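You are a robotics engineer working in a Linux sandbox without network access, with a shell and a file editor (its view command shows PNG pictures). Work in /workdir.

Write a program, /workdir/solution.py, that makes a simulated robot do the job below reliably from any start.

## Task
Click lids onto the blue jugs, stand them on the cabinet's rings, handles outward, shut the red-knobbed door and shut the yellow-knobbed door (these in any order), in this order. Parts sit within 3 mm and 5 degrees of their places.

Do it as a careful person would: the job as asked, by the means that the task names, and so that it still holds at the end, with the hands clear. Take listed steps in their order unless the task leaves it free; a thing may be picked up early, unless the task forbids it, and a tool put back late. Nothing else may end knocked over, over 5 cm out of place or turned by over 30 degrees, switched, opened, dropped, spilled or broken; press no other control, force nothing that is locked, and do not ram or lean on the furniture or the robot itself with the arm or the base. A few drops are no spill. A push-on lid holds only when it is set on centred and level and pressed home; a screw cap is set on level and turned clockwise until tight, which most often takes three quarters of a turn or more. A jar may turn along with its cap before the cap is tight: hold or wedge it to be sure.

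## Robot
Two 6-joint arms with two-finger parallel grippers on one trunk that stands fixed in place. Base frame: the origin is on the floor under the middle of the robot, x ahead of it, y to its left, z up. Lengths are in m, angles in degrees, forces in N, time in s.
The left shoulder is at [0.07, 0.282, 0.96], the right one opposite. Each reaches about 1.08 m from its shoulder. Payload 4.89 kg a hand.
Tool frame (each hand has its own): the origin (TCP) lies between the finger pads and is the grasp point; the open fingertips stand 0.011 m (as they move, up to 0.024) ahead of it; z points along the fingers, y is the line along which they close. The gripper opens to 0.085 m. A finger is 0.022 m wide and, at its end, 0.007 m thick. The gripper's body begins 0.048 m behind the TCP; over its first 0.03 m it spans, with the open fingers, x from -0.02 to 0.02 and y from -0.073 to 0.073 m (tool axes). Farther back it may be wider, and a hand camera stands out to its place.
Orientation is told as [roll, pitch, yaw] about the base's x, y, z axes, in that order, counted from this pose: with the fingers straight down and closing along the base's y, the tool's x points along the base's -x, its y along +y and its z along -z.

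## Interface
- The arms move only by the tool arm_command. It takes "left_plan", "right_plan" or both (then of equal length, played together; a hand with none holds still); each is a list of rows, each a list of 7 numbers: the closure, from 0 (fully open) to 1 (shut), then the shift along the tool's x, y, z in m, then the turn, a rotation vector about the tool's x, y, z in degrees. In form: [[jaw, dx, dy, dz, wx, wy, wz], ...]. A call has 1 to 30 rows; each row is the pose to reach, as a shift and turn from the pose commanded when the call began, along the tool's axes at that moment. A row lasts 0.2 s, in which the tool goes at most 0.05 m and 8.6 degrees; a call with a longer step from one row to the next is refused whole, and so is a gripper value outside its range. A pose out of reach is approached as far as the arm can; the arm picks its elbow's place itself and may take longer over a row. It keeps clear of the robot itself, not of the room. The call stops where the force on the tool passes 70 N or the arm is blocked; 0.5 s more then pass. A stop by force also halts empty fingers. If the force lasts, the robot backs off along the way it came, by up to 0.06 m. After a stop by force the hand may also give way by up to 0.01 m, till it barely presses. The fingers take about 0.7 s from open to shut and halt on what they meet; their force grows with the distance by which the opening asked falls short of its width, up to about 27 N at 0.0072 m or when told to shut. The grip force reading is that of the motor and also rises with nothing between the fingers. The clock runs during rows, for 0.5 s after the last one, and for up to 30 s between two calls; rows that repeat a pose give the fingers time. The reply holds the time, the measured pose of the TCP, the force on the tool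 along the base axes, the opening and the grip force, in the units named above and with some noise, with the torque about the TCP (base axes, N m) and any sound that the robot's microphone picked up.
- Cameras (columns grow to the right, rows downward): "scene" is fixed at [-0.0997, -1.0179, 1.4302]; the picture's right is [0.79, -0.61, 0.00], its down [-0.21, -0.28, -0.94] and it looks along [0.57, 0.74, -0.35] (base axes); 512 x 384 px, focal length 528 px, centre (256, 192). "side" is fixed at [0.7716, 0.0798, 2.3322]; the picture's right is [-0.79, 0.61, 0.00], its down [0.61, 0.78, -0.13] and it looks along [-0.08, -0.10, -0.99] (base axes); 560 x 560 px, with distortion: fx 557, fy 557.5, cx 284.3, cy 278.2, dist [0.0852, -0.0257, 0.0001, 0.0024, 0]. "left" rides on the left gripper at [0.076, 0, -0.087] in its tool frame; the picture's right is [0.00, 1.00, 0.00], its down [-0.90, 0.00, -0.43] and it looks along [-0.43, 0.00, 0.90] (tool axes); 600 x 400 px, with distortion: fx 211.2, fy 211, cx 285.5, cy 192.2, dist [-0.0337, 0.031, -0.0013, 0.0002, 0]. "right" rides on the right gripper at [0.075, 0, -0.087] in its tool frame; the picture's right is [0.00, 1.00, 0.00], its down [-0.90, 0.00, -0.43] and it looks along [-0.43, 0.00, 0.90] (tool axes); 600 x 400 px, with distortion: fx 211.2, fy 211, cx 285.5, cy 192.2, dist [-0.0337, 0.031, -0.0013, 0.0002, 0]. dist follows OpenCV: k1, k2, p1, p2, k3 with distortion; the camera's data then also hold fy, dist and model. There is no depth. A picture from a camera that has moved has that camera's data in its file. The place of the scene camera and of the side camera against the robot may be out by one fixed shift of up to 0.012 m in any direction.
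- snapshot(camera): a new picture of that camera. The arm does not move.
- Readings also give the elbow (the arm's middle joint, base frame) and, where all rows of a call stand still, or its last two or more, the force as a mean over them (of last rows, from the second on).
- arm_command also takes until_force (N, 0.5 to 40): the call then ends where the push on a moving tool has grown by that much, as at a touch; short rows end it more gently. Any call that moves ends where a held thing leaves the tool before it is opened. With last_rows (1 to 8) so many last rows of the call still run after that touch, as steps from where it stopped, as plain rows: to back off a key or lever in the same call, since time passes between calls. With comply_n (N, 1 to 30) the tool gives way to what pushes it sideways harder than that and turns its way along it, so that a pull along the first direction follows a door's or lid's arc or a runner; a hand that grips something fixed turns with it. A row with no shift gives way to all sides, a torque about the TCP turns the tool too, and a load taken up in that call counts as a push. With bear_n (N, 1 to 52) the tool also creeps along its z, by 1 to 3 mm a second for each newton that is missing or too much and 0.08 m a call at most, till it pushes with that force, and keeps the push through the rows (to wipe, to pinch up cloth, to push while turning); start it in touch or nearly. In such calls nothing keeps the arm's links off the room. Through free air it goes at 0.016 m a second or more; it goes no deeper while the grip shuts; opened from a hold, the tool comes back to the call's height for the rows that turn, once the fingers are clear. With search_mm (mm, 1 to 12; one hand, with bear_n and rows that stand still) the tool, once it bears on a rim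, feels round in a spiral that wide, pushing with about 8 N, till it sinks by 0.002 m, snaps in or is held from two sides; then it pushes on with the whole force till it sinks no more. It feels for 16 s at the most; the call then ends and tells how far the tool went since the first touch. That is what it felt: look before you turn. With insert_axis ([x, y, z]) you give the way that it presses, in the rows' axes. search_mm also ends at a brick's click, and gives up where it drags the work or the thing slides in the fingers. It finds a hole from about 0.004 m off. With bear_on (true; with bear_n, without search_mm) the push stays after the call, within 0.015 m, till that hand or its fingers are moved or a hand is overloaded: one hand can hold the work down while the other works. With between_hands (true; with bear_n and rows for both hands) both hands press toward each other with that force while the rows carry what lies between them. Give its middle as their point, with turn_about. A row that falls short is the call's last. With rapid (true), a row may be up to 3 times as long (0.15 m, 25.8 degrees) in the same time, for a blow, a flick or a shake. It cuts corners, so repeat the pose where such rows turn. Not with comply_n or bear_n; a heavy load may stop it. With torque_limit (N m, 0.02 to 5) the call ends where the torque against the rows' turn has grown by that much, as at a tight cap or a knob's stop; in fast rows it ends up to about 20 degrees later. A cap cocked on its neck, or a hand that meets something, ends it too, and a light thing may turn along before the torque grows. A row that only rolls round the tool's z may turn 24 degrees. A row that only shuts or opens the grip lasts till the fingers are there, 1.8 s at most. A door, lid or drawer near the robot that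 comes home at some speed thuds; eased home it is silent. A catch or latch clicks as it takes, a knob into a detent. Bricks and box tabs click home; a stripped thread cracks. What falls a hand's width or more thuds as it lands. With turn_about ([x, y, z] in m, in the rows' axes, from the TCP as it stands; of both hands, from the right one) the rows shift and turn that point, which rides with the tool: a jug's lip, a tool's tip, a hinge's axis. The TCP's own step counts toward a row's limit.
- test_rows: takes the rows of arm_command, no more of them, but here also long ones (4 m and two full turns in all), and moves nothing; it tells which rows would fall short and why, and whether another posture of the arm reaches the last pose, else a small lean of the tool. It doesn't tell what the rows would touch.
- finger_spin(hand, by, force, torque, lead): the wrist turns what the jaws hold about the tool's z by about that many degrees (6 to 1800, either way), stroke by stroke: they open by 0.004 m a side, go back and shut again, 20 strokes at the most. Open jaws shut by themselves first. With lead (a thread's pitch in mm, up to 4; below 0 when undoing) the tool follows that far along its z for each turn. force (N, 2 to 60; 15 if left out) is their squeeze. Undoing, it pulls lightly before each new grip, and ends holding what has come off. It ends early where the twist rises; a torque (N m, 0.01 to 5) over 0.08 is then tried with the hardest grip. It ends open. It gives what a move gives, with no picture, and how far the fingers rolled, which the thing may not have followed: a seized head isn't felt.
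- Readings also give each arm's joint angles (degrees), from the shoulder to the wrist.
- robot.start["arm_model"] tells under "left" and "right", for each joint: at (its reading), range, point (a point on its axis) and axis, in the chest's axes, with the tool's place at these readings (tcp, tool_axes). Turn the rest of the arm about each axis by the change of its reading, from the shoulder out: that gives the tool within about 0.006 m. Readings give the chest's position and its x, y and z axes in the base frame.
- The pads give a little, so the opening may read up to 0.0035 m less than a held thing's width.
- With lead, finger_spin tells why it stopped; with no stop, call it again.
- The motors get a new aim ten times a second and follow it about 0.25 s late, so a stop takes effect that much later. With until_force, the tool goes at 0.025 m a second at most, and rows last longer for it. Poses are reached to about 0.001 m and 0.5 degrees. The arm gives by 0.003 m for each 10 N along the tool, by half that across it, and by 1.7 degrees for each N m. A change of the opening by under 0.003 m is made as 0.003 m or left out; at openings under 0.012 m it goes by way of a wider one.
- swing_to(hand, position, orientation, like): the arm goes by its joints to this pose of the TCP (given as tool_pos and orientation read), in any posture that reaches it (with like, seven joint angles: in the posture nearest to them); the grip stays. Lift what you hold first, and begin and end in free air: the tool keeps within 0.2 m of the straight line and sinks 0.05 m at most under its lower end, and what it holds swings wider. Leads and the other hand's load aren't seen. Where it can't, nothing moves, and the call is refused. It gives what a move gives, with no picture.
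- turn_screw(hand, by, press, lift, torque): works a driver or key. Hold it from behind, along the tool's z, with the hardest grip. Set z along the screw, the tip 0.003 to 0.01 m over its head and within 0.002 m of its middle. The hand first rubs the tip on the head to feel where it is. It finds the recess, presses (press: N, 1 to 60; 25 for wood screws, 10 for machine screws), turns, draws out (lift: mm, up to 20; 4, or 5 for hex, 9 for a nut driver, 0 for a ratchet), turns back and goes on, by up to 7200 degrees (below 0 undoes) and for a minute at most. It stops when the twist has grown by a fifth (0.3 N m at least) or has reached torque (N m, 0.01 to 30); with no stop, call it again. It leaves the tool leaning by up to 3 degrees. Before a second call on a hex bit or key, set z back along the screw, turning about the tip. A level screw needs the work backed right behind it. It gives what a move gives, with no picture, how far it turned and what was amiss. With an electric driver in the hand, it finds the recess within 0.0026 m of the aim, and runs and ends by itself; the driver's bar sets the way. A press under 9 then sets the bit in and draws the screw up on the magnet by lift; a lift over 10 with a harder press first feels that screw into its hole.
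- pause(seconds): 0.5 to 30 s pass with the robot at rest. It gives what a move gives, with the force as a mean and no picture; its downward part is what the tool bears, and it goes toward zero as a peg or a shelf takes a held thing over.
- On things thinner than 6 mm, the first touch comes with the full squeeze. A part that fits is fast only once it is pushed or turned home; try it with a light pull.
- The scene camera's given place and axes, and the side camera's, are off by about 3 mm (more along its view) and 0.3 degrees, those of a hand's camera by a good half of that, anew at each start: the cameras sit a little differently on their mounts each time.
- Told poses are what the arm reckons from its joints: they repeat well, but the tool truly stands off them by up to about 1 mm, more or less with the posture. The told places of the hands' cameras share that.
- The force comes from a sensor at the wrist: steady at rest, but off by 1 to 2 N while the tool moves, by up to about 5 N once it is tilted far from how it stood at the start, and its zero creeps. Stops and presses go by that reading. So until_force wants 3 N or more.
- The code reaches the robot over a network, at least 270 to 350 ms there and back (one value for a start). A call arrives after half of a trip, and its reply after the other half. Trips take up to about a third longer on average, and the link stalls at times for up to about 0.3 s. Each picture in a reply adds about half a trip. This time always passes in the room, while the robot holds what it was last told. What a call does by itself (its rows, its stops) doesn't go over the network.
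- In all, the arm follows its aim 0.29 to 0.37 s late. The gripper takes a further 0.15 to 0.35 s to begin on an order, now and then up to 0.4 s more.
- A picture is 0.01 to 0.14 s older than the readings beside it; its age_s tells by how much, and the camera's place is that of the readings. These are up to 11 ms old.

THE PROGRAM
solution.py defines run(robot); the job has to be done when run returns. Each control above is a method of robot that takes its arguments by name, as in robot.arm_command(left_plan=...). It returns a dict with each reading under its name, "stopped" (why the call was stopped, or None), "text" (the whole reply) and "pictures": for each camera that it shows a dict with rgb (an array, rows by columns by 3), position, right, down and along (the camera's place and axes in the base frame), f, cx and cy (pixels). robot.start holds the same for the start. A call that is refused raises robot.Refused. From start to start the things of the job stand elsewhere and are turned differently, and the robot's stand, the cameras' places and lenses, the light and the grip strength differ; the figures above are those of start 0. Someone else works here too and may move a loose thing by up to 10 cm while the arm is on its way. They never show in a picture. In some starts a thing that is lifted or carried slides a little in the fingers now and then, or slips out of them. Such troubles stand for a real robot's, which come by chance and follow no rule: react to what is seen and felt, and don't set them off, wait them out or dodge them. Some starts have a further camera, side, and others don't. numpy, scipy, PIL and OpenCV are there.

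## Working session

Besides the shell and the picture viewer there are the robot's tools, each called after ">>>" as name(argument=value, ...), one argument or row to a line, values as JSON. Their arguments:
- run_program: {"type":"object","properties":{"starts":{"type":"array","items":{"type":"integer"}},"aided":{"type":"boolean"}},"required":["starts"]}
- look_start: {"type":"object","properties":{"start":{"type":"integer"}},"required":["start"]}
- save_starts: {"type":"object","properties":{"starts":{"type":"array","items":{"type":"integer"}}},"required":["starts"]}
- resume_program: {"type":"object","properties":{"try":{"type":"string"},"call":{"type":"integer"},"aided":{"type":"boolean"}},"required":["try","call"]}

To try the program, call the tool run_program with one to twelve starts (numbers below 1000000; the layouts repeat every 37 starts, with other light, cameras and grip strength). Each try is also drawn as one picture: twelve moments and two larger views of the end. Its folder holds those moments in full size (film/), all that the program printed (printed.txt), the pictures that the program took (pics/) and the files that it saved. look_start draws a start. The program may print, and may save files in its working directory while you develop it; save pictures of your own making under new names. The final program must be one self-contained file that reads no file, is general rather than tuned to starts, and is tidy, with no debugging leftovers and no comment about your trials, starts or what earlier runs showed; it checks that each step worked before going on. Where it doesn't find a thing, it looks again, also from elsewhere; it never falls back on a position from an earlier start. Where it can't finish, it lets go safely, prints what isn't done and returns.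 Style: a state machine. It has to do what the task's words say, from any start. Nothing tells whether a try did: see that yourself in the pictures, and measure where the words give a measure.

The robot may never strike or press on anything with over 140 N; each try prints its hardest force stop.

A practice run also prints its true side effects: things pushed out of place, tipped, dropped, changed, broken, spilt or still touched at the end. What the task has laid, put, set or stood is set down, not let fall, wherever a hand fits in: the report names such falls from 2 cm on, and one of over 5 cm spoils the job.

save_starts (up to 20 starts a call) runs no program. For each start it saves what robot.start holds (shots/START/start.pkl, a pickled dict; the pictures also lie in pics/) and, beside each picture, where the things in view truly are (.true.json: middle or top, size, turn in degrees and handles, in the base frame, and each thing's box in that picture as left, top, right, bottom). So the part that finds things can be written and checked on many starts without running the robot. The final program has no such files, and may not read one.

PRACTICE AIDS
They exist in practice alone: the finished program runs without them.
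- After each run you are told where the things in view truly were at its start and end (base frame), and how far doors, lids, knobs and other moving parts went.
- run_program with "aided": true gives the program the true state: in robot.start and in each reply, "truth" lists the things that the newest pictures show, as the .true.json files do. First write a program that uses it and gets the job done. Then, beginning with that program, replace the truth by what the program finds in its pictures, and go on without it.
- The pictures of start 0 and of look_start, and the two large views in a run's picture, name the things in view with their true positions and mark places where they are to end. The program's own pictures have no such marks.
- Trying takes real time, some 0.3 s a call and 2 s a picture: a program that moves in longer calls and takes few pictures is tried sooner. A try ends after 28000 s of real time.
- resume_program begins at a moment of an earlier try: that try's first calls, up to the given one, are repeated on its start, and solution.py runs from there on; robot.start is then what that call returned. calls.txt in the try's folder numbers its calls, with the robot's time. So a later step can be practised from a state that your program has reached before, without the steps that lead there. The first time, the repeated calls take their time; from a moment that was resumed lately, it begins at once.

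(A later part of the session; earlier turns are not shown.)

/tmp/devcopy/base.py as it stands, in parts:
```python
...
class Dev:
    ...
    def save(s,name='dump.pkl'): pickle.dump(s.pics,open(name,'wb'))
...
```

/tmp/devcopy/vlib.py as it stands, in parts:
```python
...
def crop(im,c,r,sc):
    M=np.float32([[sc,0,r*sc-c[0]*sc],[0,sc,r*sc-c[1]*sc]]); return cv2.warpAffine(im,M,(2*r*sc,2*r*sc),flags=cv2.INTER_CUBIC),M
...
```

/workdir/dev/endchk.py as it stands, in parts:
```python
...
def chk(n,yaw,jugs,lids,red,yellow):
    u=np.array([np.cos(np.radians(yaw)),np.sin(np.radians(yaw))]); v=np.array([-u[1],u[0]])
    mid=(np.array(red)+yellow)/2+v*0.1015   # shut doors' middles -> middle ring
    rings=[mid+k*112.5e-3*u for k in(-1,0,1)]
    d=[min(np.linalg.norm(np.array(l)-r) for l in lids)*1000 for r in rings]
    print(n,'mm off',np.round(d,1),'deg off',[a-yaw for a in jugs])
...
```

>>> run_program(
  starts=[379,385,386,387,388,389,390,391,392,393,394],
)

```text
start 379: the program ran to its end; ended at 2510 s after 910 calls; force stops 1, the hardest at 70 N; side effects: none; picture: runs/048_start379/film.png
truly, at the start (base frame, m): small blue jug middle [0.608, 0.318, 0.796], turned 38.0 degrees; small blue jug middle [0.407, 0.169, 0.796], turned 137.0 degrees; small blue jug middle [0.924, -0.359, 0.796], turned 9.0 degrees; blue lid middle [0.574, 0.023, 0.745], turned -75.0 degrees; blue lid middle [0.633, -0.095, 0.745], turned -134.0 degrees; blue lid middle [0.711, -0.175, 0.745], turned 137.0 degrees; red-knobbed door middle [0.526, 0.115, 0.851], turned to 112.0 degrees (shut 0.0, open 120.0); yellow-knobbed door middle [0.843, -0.202, 0.851], turned to 112.0 degrees (shut 0.0, open 120.0); jug cabinet middle [0.8, 0.072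, 0.849], turned -45.0 degrees
truly, at the end (base frame, m): small blue jug middle [0.799, 0.07, 0.806], turned -44.0 degrees; small blue jug middle [0.719, 0.15, 0.806], turned -44.0 degrees; small blue jug middle [0.878, -0.009, 0.806], turned -44.0 degrees; blue lid middle [0.812, 0.083, 0.883], turned -31.0 degrees; blue lid middle [0.731, 0.162, 0.883], turned 49.0 degrees; blue lid middle [0.891, 0.004, 0.883], turned 76.0 degrees; red-knobbed door middle [0.675, 0.075, 0.851], turned to 0.0 degrees (shut 0.0, open 120.0); yellow-knobbed door middle [0.804, -0.053, 0.851], turned to -0.0 degrees (shut 0.0, open 120.0)
truly, parts that move: red-knobbed door turns from 0 (shut) to 120 (open) degrees: 112 at the start, 0 to 112.3 on the way, 0 at the end; yellow-knobbed door turns from 0 (shut) to 120 (open) degrees: 112 at the start, 0 to 112 on the way, -0 at the end; left glass door turns from 0 (shut) to 95 (open) degrees: 0 at the start, 0 to 0 on the way, 0 at the end; teal gift box left front ear turns from 90 (shut) to 0 (open) degrees: 0 at the start, 0 to 0 on the way, 0 at the end; teal gift box left outer wall turns from 90 (shut) to 0 (open) degrees: 0 at the start, 0 to 0 on the way, 0 at the end; teal gift box left wall top turns from 90 (shut) to 0 (open) degrees: 0 at the start, 0 to 0 on the way, 0 at the end; teal gift box left inner wall turns from 90 (shut) to 0 (open) degrees: 0 at the start, 0 to 0 on the way, 0 at the end; teal gift box front wall turns from 90 (shut) to 0 (open) degrees: 0 at the start, 0 to 0 on the way, 0 at the end
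carry: the lid has slipped out of the fingers
carry: the lid has slipped out of the fingers
carry: the load is not seen in the fingers
carry: the lid has slipped out of the fingers
take: the jug has shifted in the fingers and needs a new grip

start 385: the program ran to its end; ended at 780 s after 334 calls; force stops 0; side effects: none; picture: runs/048_start385/film.png
truly, at the start (base frame, m): small blue jug middle [0.632, 0.254, 0.796], turned 102.0 degrees; small blue jug middle [0.417, 0.068, 0.796], turned 87.0 degrees; small blue jug middle [1.062, -0.411, 0.796], turned -29.0 degrees; blue lid middle [0.61, -0.083, 0.745], turned -75.0 degrees; blue lid middle [0.735, -0.125, 0.745], turned -45.0 degrees; blue lid middle [0.776, -0.286, 0.745], turned 143.0 degrees; red-knobbed door middle [0.562, 0.009, 0.851], turned to 112.0 degrees (shut 0.0, open 120.0); yellow-knobbed door middle [0.879, -0.308, 0.851], turned to 112.0 degrees (shut 0.0, open 120.0); jug cabinet middle [0.835, -0.034, 0.849], turned -45.0 degrees
truly, at the end (base frame, m): small blue jug middle [0.834, -0.036, 0.806], turned -47.0 degrees; small blue jug middle [0.755, 0.044, 0.806], turned -46.0 degrees; small blue jug middle [0.913, -0.115, 0.806], turned -46.0 degrees; blue lid middle [0.768, 0.056, 0.883], turned 157.0 degrees; blue lid middle [0.847, -0.024, 0.883], turned -178.0 degrees; blue lid middle [0.926, -0.102, 0.883], turned 109.0 degrees; red-knobbed door middle [0.711, -0.031, 0.851], turned to 0.0 degrees (shut 0.0, open 120.0); yellow-knobbed door middle [0.839, -0.159, 0.851], turned to -0.0 degrees (shut 0.0, open 120.0)
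truly, parts that move: red-knobbed door turns from 0 (shut) to 120 (open) degrees: 112 at the start, 0 to 112 on the way, 0 at the end; yellow-knobbed door turns from 0 (shut) to 120 (open) degrees: 112 at the start, 0 to 112 on the way, -0 at the end; teal gift box left front ear turns from 90 (shut) to 0 (open) degrees: 0 at the start, 0 to 0 on the way, 0 at the end; teal gift box left outer wall turns from 90 (shut) to 0 (open) degrees: 0 at the start, 0 to 0 on the way, 0 at the end; teal gift box left wall top turns from 90 (shut) to 0 (open) degrees: 0 at the start, 0 to 0 on the way, 0 at the end; teal gift box left inner wall turns from 90 (shut) to 0 (open) degrees: 0 at the start, 0 to 0 on the way, 0 at the end; teal gift box front wall turns from 90 (shut) to 0 (open) degrees: 0 at the start, 0 to 0 on the way, 0 at the end; teal gift box back wall turns from 90 (shut) to 0 (open) degrees: 0 at the start, 0 to 0 on the way, 0 at the end

start 386: the program ran to its end; ended at 947 s after 403 calls; force stops 0; side effects: none; picture: runs/048_start386/film.png
truly, at the start (base frame, m): small blue jug middle [0.836, 0.354, 0.796], turned -13.0 degrees; small blue jug middle [0.742, 0.479, 0.744], turned -171.0 degrees; small blue jug middle [0.799, -0.378, 0.796], turned -107.0 degrees; blue lid middle [0.909, 0.197, 0.745], turned 118.0 degrees; blue lid middle [0.672, -0.065, 0.745], turned -80.0 degrees; blue lid middle [0.672, -0.19, 0.745], turned -40.0 degrees; red-knobbed door middle [0.703, 0.159, 0.851], turned to 112.0 degrees (shut 0.0, open 120.0); yellow-knobbed door middle [0.703, -0.289, 0.851], turned to 112.0 degrees (shut 0.0, open 120.0)
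truly, at the end (base frame, m): small blue jug middle [0.865, 0.046, 0.806], turned -89.0 degrees; small blue jug middle [0.865, -0.065, 0.806], turned -90.0 degrees; small blue jug middle [0.866, -0.178, 0.806], turned -90.0 degrees; blue lid middle [0.883, 0.047, 0.883], turned 80.0 degrees; blue lid middle [0.883, -0.178, 0.883], turned -73.0 degrees; blue lid middle [0.882, -0.065, 0.883], turned -19.0 degrees; red-knobbed door middle [0.781, 0.025, 0.851], turned to 0.0 degrees (shut 0.0, open 120.0); yellow-knobbed door middle [0.781, -0.156, 0.851], turned to -0.0 degrees (shut 0.0, open 120.0)
truly, parts that move: red-knobbed door turns from 0 (shut) to 120 (open) degrees: 112 at the start, 0 to 112 on the way, 0 at the end; yellow-knobbed door turns from 0 (shut) to 120 (open) degrees: 112 at the start, 0 to 112 on the way, -0 at the end; left glass door turns from 0 (shut) to 95 (open) degrees: 0 at the start, 0 to 0 on the way, 0 at the end; teal gift box front wall turns from 90 (shut) to 0 (open) degrees: 0 at the start, 0 to 0 on the way, 0 at the end; teal gift box right front ear turns from 90 (shut) to 0 (open) degrees: 0 at the start, 0 to 0 on the way, 0 at the end; teal gift box left front ear turns from 90 (shut) to 0 (open) degrees: 0 at the start, 0 to 0 on the way, 0 at the end; teal gift box right outer wall turns from 90 (shut) to 0 (open) degrees: 0 at the start, 0 to 0 on the way, 0 at the end; kitchen scale tare button slides from 0 (shut) to 2 (open) mm: -0 at the start, -0 to -0 on the way, -0 at the end
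take: the jug has shifted in the fingers and needs a new grip

start 387: the program ran to its end; ended at 1333 s after 544 calls; force stops 0; side effects: none; picture: runs/048_start387/film.png
truly, at the start (base frame, m): small blue jug middle [0.558, 0.32, 0.796], turned 151.0 degrees; small blue jug middle [0.412, 0.193, 0.796], turned 86.0 degrees; small blue jug middle [0.965, -0.375, 0.796], turned -169.0 degrees; blue lid middle [0.645, 0.217, 0.745], turned 48.0 degrees; blue lid middle [0.698, -0.101, 0.745], turned -35.0 degrees; blue lid middle [0.767, -0.211, 0.745], turned 68.0 degrees; red-knobbed door middle [0.562, 0.08, 0.851], turned to 112.0 degrees (shut 0.0, open 120.0); yellow-knobbed door middle [0.879, -0.237, 0.851], turned to 112.0 degrees (shut 0.0, open 120.0); jug cabinet middle [0.835, 0.037, 0.849], turned -45.0 degrees; plastic cup middle [0.834, 0.382, 0.76], turned -55.0 degrees; bottle cap middle [1.054, 0.219, 0.918], turned -45.0 degrees
truly, at the end (base frame, m): small blue jug middle [0.835, 0.035, 0.806], turned -46.0 degrees; small blue jug middle [0.755, 0.115, 0.806], turned -46.0 degrees; small blue jug middle [0.914, -0.044, 0.806], turned -46.0 degrees; blue lid middle [0.768, 0.127, 0.883], turned -82.0 degrees; blue lid middle [0.847, 0.048, 0.883], turned 134.0 degrees; blue lid middle [0.927, -0.031, 0.883], turned -147.0 degrees; red-knobbed door middle [0.711, 0.041, 0.851], turned to 0.0 degrees (shut 0.0, open 120.0); yellow-knobbed door middle [0.839, -0.088, 0.851], turned to -0.0 degrees (shut 0.0, open 120.0)
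truly, parts that move: red-knobbed door turns from 0 (shut) to 120 (open) degrees: 112 at the start, 0 to 114.9 on the way, 0 at the end; yellow-knobbed door turns from 0 (shut) to 120 (open) degrees: 112 at the start, 0 to 112 on the way, -0 at the end; teal gift box right front ear turns from 90 (shut) to 0 (open) degrees: 0 at the start, 0 to 0 on the way, 0 at the end; teal gift box right outer wall turns from 90 (shut) to 0 (open) degrees: 0 at the start, 0 to 0 on the way, 0 at the end; teal gift box front wall turns from 90 (shut) to 0 (open) degrees: 0 at the start, 0 to 0 on the way, 0 at the end; teal gift box right wall top turns from 90 (shut) to 0 (open) degrees: 0 at the start, 0 to 0 on the way, 0 at the end; teal gift box right inner wall turns from 90 (shut) to 0 (open) degrees: 0 at the start, 0 to 0 on the way, 0 at the end; teal gift box left front ear turns from 90 (shut) to 0 (open) degrees: 0 at the start, 0 to 0 on the way, 0 at the end
seat_lid: the lid has shifted in the fingers and needs a new grip
take: the jug has swung in the fingers and needs a new grip
shelve: the jug has slipped out of the fingers

start 388: the program ran to its end; ended at 924 s after 382 calls; force stops 0; side effects: none; picture: runs/048_start388/film.png
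truly, at the start (base frame, m): small blue jug middle [0.533, 0.3, 0.796], turned -65.0 degrees; small blue jug middle [0.347, 0.136, 0.796], turned -98.0 degrees; small blue jug middle [0.922, -0.263, 0.796], turned 110.0 degrees; blue lid middle [0.539, -0.013, 0.745], turned -75.0 degrees; blue lid middle [0.627, -0.101, 0.745], turned -35.0 degrees; blue lid middle [0.7, -0.211, 0.745], turned 35.0 degrees; red-knobbed door middle [0.491, 0.079, 0.851], turned to 112.0 degrees (shut 0.0, open 120.0); yellow-knobbed door middle [0.808, -0.237, 0.851], turned to 112.0 degrees (shut 0.0, open 120.0); plastic cup middle [0.764, 0.382, 0.76], turned -55.0 degrees; jug cabinet middle [0.765, 0.036, 0.849], turned -45.0 degrees; bottle cap middle [0.983, 0.219, 0.918], turned -45.0 degrees; tumbler middle [0.891, 0.311, 0.756], turned -135.0 degrees; tumbler middle [0.813, 0.488, 0.756], turned -135.0 degrees; cordial bottle middle [0.983, 0.219, 0.816], turned -45.0 degrees
truly, at the end (base frame, m): small blue jug middle [0.684, 0.114, 0.806], turned -45.0 degrees; small blue jug middle [0.843, -0.043, 0.806], turned -45.0 degrees; small blue jug middle [0.764, 0.035, 0.806], turned -45.0 degrees; blue lid middle [0.855, -0.031, 0.883], turned -17.0 degrees; blue lid middle [0.697, 0.127, 0.883], turned -10.0 degrees; blue lid middle [0.776, 0.047, 0.883], turned -146.0 degrees; red-knobbed door middle [0.64, 0.04, 0.851], turned to 0.0 degrees (shut 0.0, open 120.0); yellow-knobbed door middle [0.768, -0.088, 0.851], turned to -0.0 degrees (shut 0.0, open 120.0)
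truly, parts that move: red-knobbed door turns from 0 (shut) to 120 (open) degrees: 112 at the start, 0 to 112 on the way, 0 at the end; yellow-knobbed door turns from 0 (shut) to 120 (open) degrees: 112 at the start, 0 to 112 on the way, -0 at the end; left glass door turns from 0 (shut) to 95 (open) degrees: 0 at the start, 0 to 0 on the way, 0 at the end; teal gift box left front ear turns from 90 (shut) to 0 (open) degrees: 0 at the start, 0 to 0 on the way, 0 at the end; teal gift box left outer wall turns from 90 (shut) to 0 (open) degrees: 0 at the start, 0 to 0 on the way, 0 at the end; teal gift box left wall top turns from 90 (shut) to 0 (open) degrees: 0 at the start, 0 to 0 on the way, 0 at the end; teal gift box left inner wall turns from 90 (shut) to 0 (open) degrees: 0 at the start, 0 to 0 on the way, 0 at the end; teal gift box front wall turns from 90 (shut) to 0 (open) degrees: 0 at the start, 0 to 0 on the way, 0 at the end
seat_lid: the lid has shifted in the fingers and needs a new grip

start 389: the program ran to its end; ended at 991 s after 412 calls; force stops 0; side effects: none; picture: runs/048_start389/film.png
truly, at the start (base frame, m): small blue jug middle [0.587, 0.345, 0.796], turned -143.0 degrees; small blue jug middle [0.423, 0.234, 0.796], turned 85.0 degrees; small blue jug middle [0.98, -0.277, 0.796], turned 179.0 degrees; blue lid middle [0.61, 0.058, 0.745], turned -75.0 degrees; blue lid middle [0.698, -0.03, 0.745], turned -35.0 degrees; blue lid middle [0.786, -0.119, 0.745], turned 5.0 degrees; red-knobbed door middle [0.562, 0.15, 0.851], turned to 112.0 degrees (shut 0.0, open 120.0); yellow-knobbed door middle [0.879, -0.166, 0.851], turned to 112.0 degrees (shut 0.0, open 120.0); jug cabinet middle [0.835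, 0.107, 0.849], turned -45.0 degrees
truly, at the end (base frame, m): small blue jug middle [0.834, 0.105, 0.806], turned -45.0 degrees; small blue jug middle [0.755, 0.185, 0.806], turned -44.0 degrees; small blue jug middle [0.915, 0.027, 0.806], turned -44.0 degrees; blue lid middle [0.847, 0.118, 0.883], turned 28.0 degrees; blue lid middle [0.767, 0.198, 0.883], turned -159.0 degrees; blue lid middle [0.927, 0.04, 0.883], turned -134.0 degrees; red-knobbed door middle [0.711, 0.111, 0.851], turned to 0.0 degrees (shut 0.0, open 120.0); yellow-knobbed door middle [0.839, -0.018, 0.851], turned to -0.0 degrees (shut 0.0, open 120.0)
truly, parts that move: red-knobbed door turns from 0 (shut) to 120 (open) degrees: 112 at the start, 0 to 112 on the way, 0 at the end; yellow-knobbed door turns from 0 (shut) to 120 (open) degrees: 112 at the start, 0 to 112 on the way, -0 at the end; left glass door turns from 0 (shut) to 95 (open) degrees: 0 at the start, 0 to 0 on the way, 0 at the end; teal gift box left front ear turns from 90 (shut) to 0 (open) degrees: 0 at the start, 0 to 0 on the way, 0 at the end; teal gift box left outer wall turns from 90 (shut) to 0 (open) degrees: 0 at the start, 0 to 0 on the way, 0 at the end; teal gift box left inner wall turns from 90 (shut) to 0 (open) degrees: 0 at the start, 0 to 0 on the way, 0 at the end; teal gift box front wall turns from 90 (shut) to 0 (open) degrees: 0 at the start, 0 to 0 on the way, 0 at the end; teal gift box right front ear turns from 90 (shut) to 0 (open) degrees: 0 at the start, 0 to 0 on the way, 0 at the end
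take: a lid is not where it was

start 390: the program ran to its end; ended at 899 s after 383 calls; force stops 0; side effects: none; picture: runs/048_start390/film.png
truly, at the start (base frame, m): small blue jug middle [0.551, 0.425, 0.796], turned -175.0 degrees; small blue jug middle [0.483, 0.283, 0.796], turned 33.0 degrees; small blue jug middle [1.028, -0.224, 0.796], turned -117.0 degrees; blue lid middle [0.61, 0.058, 0.745], turned -75.0 degrees; blue lid middle [0.722, -0.012, 0.745], turned -57.0 degrees; blue lid middle [0.752, -0.151, 0.745], turned 40.0 degrees; red-knobbed door middle [0.562, 0.15, 0.851], turned to 112.0 degrees (shut 0.0, open 120.0); yellow-knobbed door middle [0.879, -0.167, 0.851], turned to 112.0 degrees (shut 0.0, open 120.0); jug cabinet middle [0.835, 0.107, 0.849], turned -45.0 degrees
truly, at the end (base frame, m): small blue jug middle [0.835, 0.106, 0.806], turned -45.0 degrees; small blue jug middle [0.755, 0.186, 0.806], turned -45.0 degrees; small blue jug middle [0.913, 0.027, 0.806], turned -44.0 degrees; blue lid middle [0.847, 0.119, 0.883], turned 72.0 degrees; blue lid middle [0.768, 0.198, 0.883], turned -128.0 degrees; blue lid middle [0.926, 0.04, 0.883], turned -178.0 degrees; red-knobbed door middle [0.711, 0.111, 0.851], turned to 0.0 degrees (shut 0.0, open 120.0); yellow-knobbed door middle [0.839, -0.018, 0.851], turned to -0.0 degrees (shut 0.0, open 120.0)
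truly, parts that move: red-knobbed door turns from 0 (shut) to 120 (open) degrees: 112 at the start, 0 to 112 on the way, 0 at the end; yellow-knobbed door turns from 0 (shut) to 120 (open) degrees: 112 at the start, 0 to 112 on the way, -0 at the end; teal gift box left front ear turns from 90 (shut) to 0 (open) degrees: 0 at the start, 0 to 0 on the way, 0 at the end; teal gift box left outer wall turns from 90 (shut) to 0 (open) degrees: 0 at the start, 0 to 0 on the way, 0 at the end; teal gift box left wall top turns from 90 (shut) to 0 (open) degrees: 0 at the start, 0 to 0 on the way, 0 at the end; teal gift box left inner wall turns from 90 (shut) to 0 (open) degrees: 0 at the start, 0 to 0 on the way, 0 at the end; teal gift box front wall turns from 90 (shut) to 0 (open) degrees: 0 at the start, 0 to 0 on the way, 0 at the end; teal gift box back wall turns from 90 (shut) to 0 (open) degrees: 0 at the start, 0 to 0 on the way, 0 at the end
take: the fingers did not close on the thing

start 391: the program ran to its end; ended at 836 s after 349 calls; force stops 0; side effects: none; picture: runs/048_start391/film.png
truly, at the start (base frame, m): small blue jug middle [0.663, 0.282, 0.796], turned -164.0 degrees; small blue jug middle [0.533, 0.178, 0.796], turned -65.0 degrees; small blue jug middle [0.964, -0.324, 0.796], turned -126.0 degrees; blue lid middle [0.61, -0.013, 0.745], turned -75.0 degrees; blue lid middle [0.698, -0.101, 0.745], turned -35.0 degrees; blue lid middle [0.786, -0.189, 0.745], turned 5.0 degrees; red-knobbed door middle [0.562, 0.08, 0.851], turned to 112.0 degrees (shut 0.0, open 120.0); yellow-knobbed door middle [0.879, -0.237, 0.851], turned to 112.0 degrees (shut 0.0, open 120.0)
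truly, at the end (base frame, m): small blue jug middle [0.835, 0.035, 0.806], turned -46.0 degrees; small blue jug middle [0.755, 0.115, 0.806], turned -44.0 degrees; small blue jug middle [0.914, -0.043, 0.806], turned -45.0 degrees; blue lid middle [0.767, 0.127, 0.883], turned -49.0 degrees; blue lid middle [0.847, 0.048, 0.883], turned 68.0 degrees; blue lid middle [0.927, -0.031, 0.883], turned -169.0 degrees; red-knobbed door middle [0.711, 0.04, 0.851], turned to 0.0 degrees (shut 0.0, open 120.0); yellow-knobbed door middle [0.839, -0.088, 0.851], turned to -0.0 degrees (shut 0.0, open 120.0)
truly, parts that move: red-knobbed door turns from 0 (shut) to 120 (open) degrees: 112 at the start, 0 to 112 on the way, 0 at the end; yellow-knobbed door turns from 0 (shut) to 120 (open) degrees: 112 at the start, 0 to 112 on the way, -0 at the end; teal gift box left front ear turns from 90 (shut) to 0 (open) degrees: 0 at the start, 0 to 0 on the way, 0 at the end; teal gift box left outer wall turns from 90 (shut) to 0 (open) degrees: 0 at the start, 0 to 0 on the way, 0 at the end; teal gift box left wall top turns from 90 (shut) to 0 (open) degrees: 0 at the start, 0 to 0 on the way, 0 at the end; teal gift box left inner wall turns from 90 (shut) to 0 (open) degrees: 0 at the start, 0 to 0 on the way, 0 at the end; teal gift box front wall turns from 90 (shut) to 0 (open) degrees: 0 at the start, 0 to 0 on the way, 0 at the end; teal gift box right outer wall turns from 90 (shut) to 0 (open) degrees: 0 at the start, 0 to 0 on the way, 0 at the end
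take: the jug has shifted in the fingers and needs a new grip

start 392: the program ran to its end; ended at 774 s after 330 calls; force stops 0; side effects: none; picture: runs/048_start392/film.png
truly, at the start (base frame, m): small blue jug middle [0.552, 0.29, 0.796], turned 95.0 degrees; small blue jug middle [0.389, 0.192, 0.796], turned -137.0 degrees; small blue jug middle [1.061, -0.279, 0.796], turned -94.0 degrees; blue lid middle [0.61, -0.013, 0.745], turned -75.0 degrees; blue lid middle [0.698, -0.101, 0.745], turned -35.0 degrees; blue lid middle [0.786, -0.189, 0.745], turned 5.0 degrees; red-knobbed door middle [0.562, 0.08, 0.851], turned to 112.0 degrees (shut 0.0, open 120.0); yellow-knobbed door middle [0.879, -0.237, 0.851], turned to 112.0 degrees (shut 0.0, open 120.0); jug cabinet middle [0.835, 0.037, 0.849], turned -45.0 degrees; plastic cup middle [0.834, 0.382, 0.76], turned -55.0 degrees; bottle cap middle [1.054, 0.219, 0.918], turned -45.0 degrees; pine board middle [0.774, -0.025, 0.722], turned -45.0 degrees
truly, at the end (base frame, m): small blue jug middle [0.835, 0.036, 0.806], turned -45.0 degrees; small blue jug middle [0.755, 0.114, 0.806], turned -44.0 degrees; small blue jug middle [0.914, -0.044, 0.806], turned -44.0 degrees; blue lid middle [0.767, 0.127, 0.883], turned 23.0 degrees; blue lid middle [0.926, -0.031, 0.883], turned 1.0 degrees; blue lid middle [0.847, 0.048, 0.883], turned -130.0 degrees; red-knobbed door middle [0.711, 0.04, 0.851], turned to 0.0 degrees (shut 0.0, open 120.0); yellow-knobbed door middle [0.839, -0.088, 0.851], turned to -0.0 degrees (shut 0.0, open 120.0)
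truly, parts that move: red-knobbed door turns from 0 (shut) to 120 (open) degrees: 112 at the start, 0 to 112 on the way, 0 at the end; yellow-knobbed door turns from 0 (shut) to 120 (open) degrees: 112 at the start, 0 to 112 on the way, -0 at the end; left glass door turns from 0 (shut) to 95 (open) degrees: 0 at the start, 0 to 0 on the way, 0 at the end; teal gift box left front ear turns from 90 (shut) to 0 (open) degrees: 0 at the start, 0 to 0 on the way, 0 at the end; teal gift box left outer wall turns from 90 (shut) to 0 (open) degrees: 0 at the start, 0 to 0 on the way, 0 at the end; teal gift box left wall top turns from 90 (shut) to 0 (open) degrees: 0 at the start, 0 to 0 on the way, 0 at the end; teal gift box left inner wall turns from 90 (shut) to 0 (open) degrees: 0 at the start, 0 to 0 on the way, 0 at the end; teal gift box front wall turns from 90 (shut) to 0 (open) degrees: 0 at the start, 0 to 0 on the way, 0 at the end

start 393: the program ran to its end; ended at 1098 s after 433 calls; force stops 0; side effects: none; picture: runs/048_start393/film.png
truly, at the start (base frame, m): small blue jug middle [0.813, 0.477, 0.744], turned -170.0 degrees; small blue jug middle [0.684, 0.363, 0.796], turned 175.0 degrees; small blue jug middle [0.704, -0.413, 0.796], turned 86.0 degrees; blue lid middle [0.672, 0.06, 0.745], turned -120.0 degrees; blue lid middle [0.672, -0.065, 0.745], turned -80.0 degrees; blue lid middle [0.672, -0.19, 0.745], turned -40.0 degrees; red-knobbed door middle [0.703, 0.159, 0.851], turned to 112.0 degrees (shut 0.0, open 120.0); yellow-knobbed door middle [0.703, -0.289, 0.851], turned to 112.0 degrees (shut 0.0, open 120.0)
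truly, at the end (base frame, m): small blue jug middle [0.865, 0.047, 0.806], turned -91.0 degrees; small blue jug middle [0.866, -0.177, 0.806], turned -90.0 degrees; small blue jug middle [0.864, -0.065, 0.806], turned -90.0 degrees; blue lid middle [0.882, -0.065, 0.883], turned 74.0 degrees; blue lid middle [0.883, 0.047, 0.883], turned -40.0 degrees; blue lid middle [0.883, -0.177, 0.883], turned 59.0 degrees; red-knobbed door middle [0.781, 0.025, 0.851], turned to 0.0 degrees (shut 0.0, open 120.0); yellow-knobbed door middle [0.781, -0.156, 0.851], turned to -0.0 degrees (shut 0.0, open 120.0)
truly, parts that move: red-knobbed door turns from 0 (shut) to 120 (open) degrees: 112 at the start, 0 to 112 on the way, 0 at the end; yellow-knobbed door turns from 0 (shut) to 120 (open) degrees: 112 at the start, 0 to 112 on the way, -0 at the end; left glass door turns from 0 (shut) to 95 (open) degrees: 0 at the start, 0 to 0 on the way, 0 at the end; teal gift box front wall turns from 90 (shut) to 0 (open) degrees: 0 at the start, 0 to 0 on the way, 0 at the end; teal gift box right front ear turns from 90 (shut) to 0 (open) degrees: 0 at the start, 0 to 0 on the way, 0 at the end; teal gift box left front ear turns from 90 (shut) to 0 (open) degrees: 0 at the start, 0 to 0 on the way, 0 at the end; teal gift box back wall turns from 90 (shut) to 0 (open) degrees: 0 at the start, 0 to 0 on the way, 0 at the end; teal gift box left outer wall turns from 90 (shut) to 0 (open) degrees: 0 at the start, 0 to 0 on the way, 0 at the end
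take: a lid is not where it was
carry: the lid has slipped out of the fingers

start 394: the program ran to its end; ended at 819 s after 350 calls; force stops 0; side effects: none; picture: runs/048_start394/film.png
truly, at the start (base frame, m): small blue jug middle [0.564, 0.461, 0.796], turned 49.0 degrees; small blue jug middle [0.436, 0.3, 0.796], turned 70.0 degrees; small blue jug middle [1.02, -0.185, 0.796], turned -15.0 degrees; blue lid middle [0.643, 0.167, 0.745], turned -128.0 degrees; blue lid middle [0.698, 0.04, 0.745], turned -35.0 degrees; blue lid middle [0.769, -0.059, 0.745], turned 122.0 degrees; red-knobbed door middle [0.562, 0.221, 0.851], turned to 112.0 degrees (shut 0.0, open 120.0); yellow-knobbed door middle [0.879, -0.096, 0.851], turned to 112.0 degrees (shut 0.0, open 120.0)
truly, at the end (base frame, m): small blue jug middle [0.834, 0.176, 0.806], turned -46.0 degrees; small blue jug middle [0.756, 0.256, 0.806], turned -45.0 degrees; small blue jug middle [0.914, 0.097, 0.806], turned -46.0 degrees; blue lid middle [0.847, 0.188, 0.883], turned 139.0 degrees; blue lid middle [0.768, 0.268, 0.883], turned -146.0 degrees; blue lid middle [0.926, 0.11, 0.883], turned 79.0 degrees; red-knobbed door middle [0.711, 0.181, 0.851], turned to 0.0 degrees (shut 0.0, open 120.0); yellow-knobbed door middle [0.839, 0.053, 0.851], turned to -0.0 degrees (shut 0.0, open 120.0)
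truly, parts that move: red-knobbed door turns from 0 (shut) to 120 (open) degrees: 112 at the start, 0 to 112 on the way, 0 at the end; yellow-knobbed door turns from 0 (shut) to 120 (open) degrees: 112 at the start, 0 to 112 on the way, -0 at the end; teal gift box front wall turns from 90 (shut) to 0 (open) degrees: 0 at the start, 0 to 0 on the way, 0 at the end; teal gift box left front ear turns from 90 (shut) to 0 (open) degrees: 0 at the start, 0 to 0 on the way, 0 at the end; teal gift box right front ear turns from 90 (shut) to 0 (open) degrees: 0 at the start, 0 to 0 on the way, 0 at the end; teal gift box back wall turns from 90 (shut) to 0 (open) degrees: 0 at the start, 0 to 0 on the way, 0 at the end; teal gift box right outer wall turns from 90 (shut) to 0 (open) degrees: 0 at the start, 0 to 0 on the way, 0 at the end; teal gift box right wall top turns from 90 (shut) to 0 (open) degrees: 0 at the start, 0 to 0 on the way, 0 at the end
```

```bash
cd /workdir/dev; cat endchk.py | head -30; grep -n "^RING_SPOTS\|^JUG_ON\|^CABINET_" ../solution.py; cmp ../solution.py ../runs/048_start394/solution.py && echo "tested file = final file"; mkdir -p ../bak_0035; cp p[1-7]_*.py ../solution.py ../bak_0035/; python3 - <<'E'
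from PIL import Image
S=[379]+list(range(385,395))
ims=[Image.open(f'/workdir/runs/048_start{s}/film.png').convert('RGB').crop((50,600,590,1000)).resize((432,320)) for s in S]
o=Image.new('RGB',(432*4,320*3))
for i,m in enumerate(ims): o.paste(m,((i%4)*432,(i//4)*320))
o.save('t48.png')
E
```

```text
import numpy as np
def chk(n,yaw,jugs,lids,red,yellow):
    u=np.array([np.cos(np.radians(yaw)),np.sin(np.radians(yaw))]); v=np.array([-u[1],u[0]])
    mid=(np.array(red)+yellow)/2+v*0.1015   # shut doors' middles -> middle ring
    rings=[mid+k*112.5e-3*u for k in(-1,0,1)]
    d=[min(np.linalg.norm(np.array(l)-r) for l in lids)*1000 for r in rings]
    print(n,'mm off',np.round(d,1),'deg off',[a-yaw for a in jugs])
if __name__=='__main__':
  for row in [
 (338,-45,[-46,-45,-44],[(.732,.162),(.812,.083),(.89,.004)],(.675,.076),(.804,-.053)),
 (339,-45,[-46,-46,-46],[(.777,-.024),(.697,.056),(.856,-.101)],(.64,-.031),(.768,-.159)),
 (340,-45,[-46,-46,-45],[(.733,.162),(.892,.004),(.812,.083)],(.675,.075),(.804,-.053)),
 (341,-45,[-46,-46,-45],[(.803,.232),(.883,.153),(.961,.075)],(.746,.146),(.874,.018)),
 (342,-45,[-45,-46,-46],[(.812,.083),(.732,.163),(.892,.005)],(.675,.075),(.804,-.053)),
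 (343,-45,[-47,-46,-46],[(.891,.004),(.811,.082),(.732,.162)],(.675,.075),(.804,-.053)),
 (344,-45,[-45,-46,-45],[(.696,.127),(.776,.047),(.856,-.031)],(.64,.04),(.768,-.088)),
 (345,-45,[-46,-46,-46],[(.697,.127),(.856,-.031),(.776,.047)],(.64,.04),(.768,-.088)),
 (346,-45,[-45,-46,-44],[(.882,.082),(.803,.161),(.961,.004)],(.746,.075),(.874,-.053)),
 (347,-45,[-45,-45,-46],[(.847,.047),(.767,.127),(.927,-.031)],(.711,.04),(.839,-.088)),
 (348,-45,[-47,-45,-47],[(.768,.056),(.846,-.024),(.926,-.102)],(.711,-.031),(.839,-.159)),
 (349,-90,[-90,-91,-89],[(.883,-.177),(.882,-.065),(.883,.047)],(.781,.026),(.781,-.156))]: chk(*row)
47:CABINET_HALF_WIDTH = 0.1835
48:CABINET_DEPTH = 0.157
49:CABINET_HEIGHT = 0.255
50:CABINET_WALL = 0.0115
51:CABINET_FLOOR = 0.0095
54:RING_SPOTS = np.array([[-0.1125, 0.095], [0.0, 0.095], [0.1125, 0.095]])
tested file = final file
```

View /workdir/dev/t48.png

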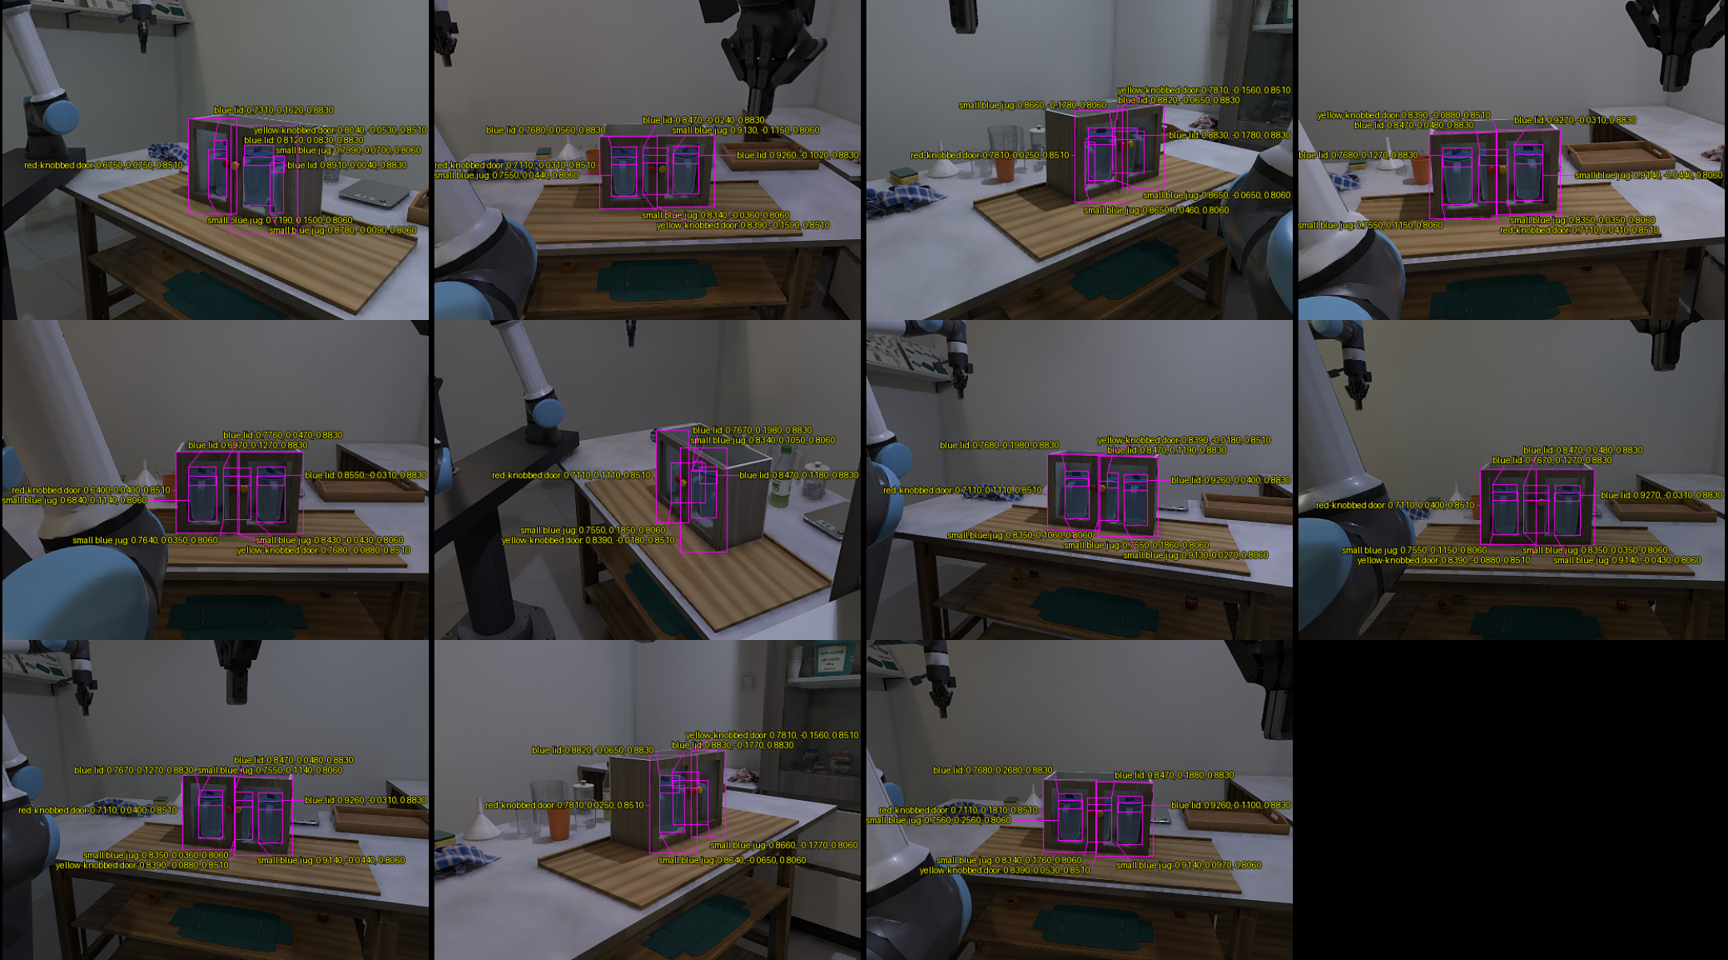

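```bash
cd /workdir/dev; python3 - <<'E'
from endchk import chk
for row in [
(379,-45,[-44,-44,-44],[(.812,.083),(.731,.162),(.891,.004)],(.675,.075),(.804,-.053)),
(385,-45,[-47,-46,-46],[(.768,.056),(.847,-.024),(.926,-.102)],(.711,-.031),(.839,-.159)),
(386,-90,[-89,-90,-90],[(.883,.047),(.883,-.178),(.882,-.065)],(.781,.025),(.781,-.156)),
(387,-45,[-46,-46,-46],[(.768,.127),(.847,.048),(.927,-.031)],(.711,.041),(.839,-.088)),
(388,-45,[-45,-45,-45],[(.855,-.031),(.697,.127),(.776,.047)],(.64,.04),(.768,-.088)),
(389,-45,[-45,-44,-44],[(.847,.118),(.767,.198),(.927,.04)],(.711,.111),(.839,-.018)),
(390,-45,[-45,-45,-44],[(.847,.119),(.768,.198),(.926,.04)],(.711,.111),(.839,-.018)),
(391,-45,[-46,-44,-45],[(.767,.127),(.847,.048),(.927,-.031)],(.711,.04),(.839,-.088)),
(392,-45,[-45,-44,-44],[(.767,.127),(.926,-.031),(.847,.048)],(.711,.04),(.839,-.088)),
(393,-90,[-91,-90,-90],[(.882,-.065),(.883,.047),(.883,-.177)],(.781,.025),(.781,-.156)),
(394,-45,[-46,-45,-46],[(.847,.188),(.768,.268),(.926,.11)],(.711,.181),(.839,.053))]: chk(*row)
E
```

```text
379 mm off [0.8 0.8 0.8] deg off [1, 1, 1]
385 mm off [0.8 0.8 0.8] deg off [-2, -1, -1]
386 mm off [0.5 0.7 0.5] deg off [1, 0, 0]
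387 mm off [1.1 0.4 0.7] deg off [-1, -1, -1]
388 mm off [0.8 0.8 0.8] deg off [0, 0, 0]
389 mm off [0.3 0.4 1.4] deg off [0, 1, 1]
390 mm off [0.8 0.8 1.3] deg off [0, 0, 1]
391 mm off [0.4 0.3 1. ] deg off [-1, 1, 0]
392 mm off [0.4 0.3 0.8] deg off [0, 1, 1]
393 mm off [0.5 0.7 1.1] deg off [-1, 0, 0]
394 mm off [0.8 0.8 0.8] deg off [-1, 0, -1]
```

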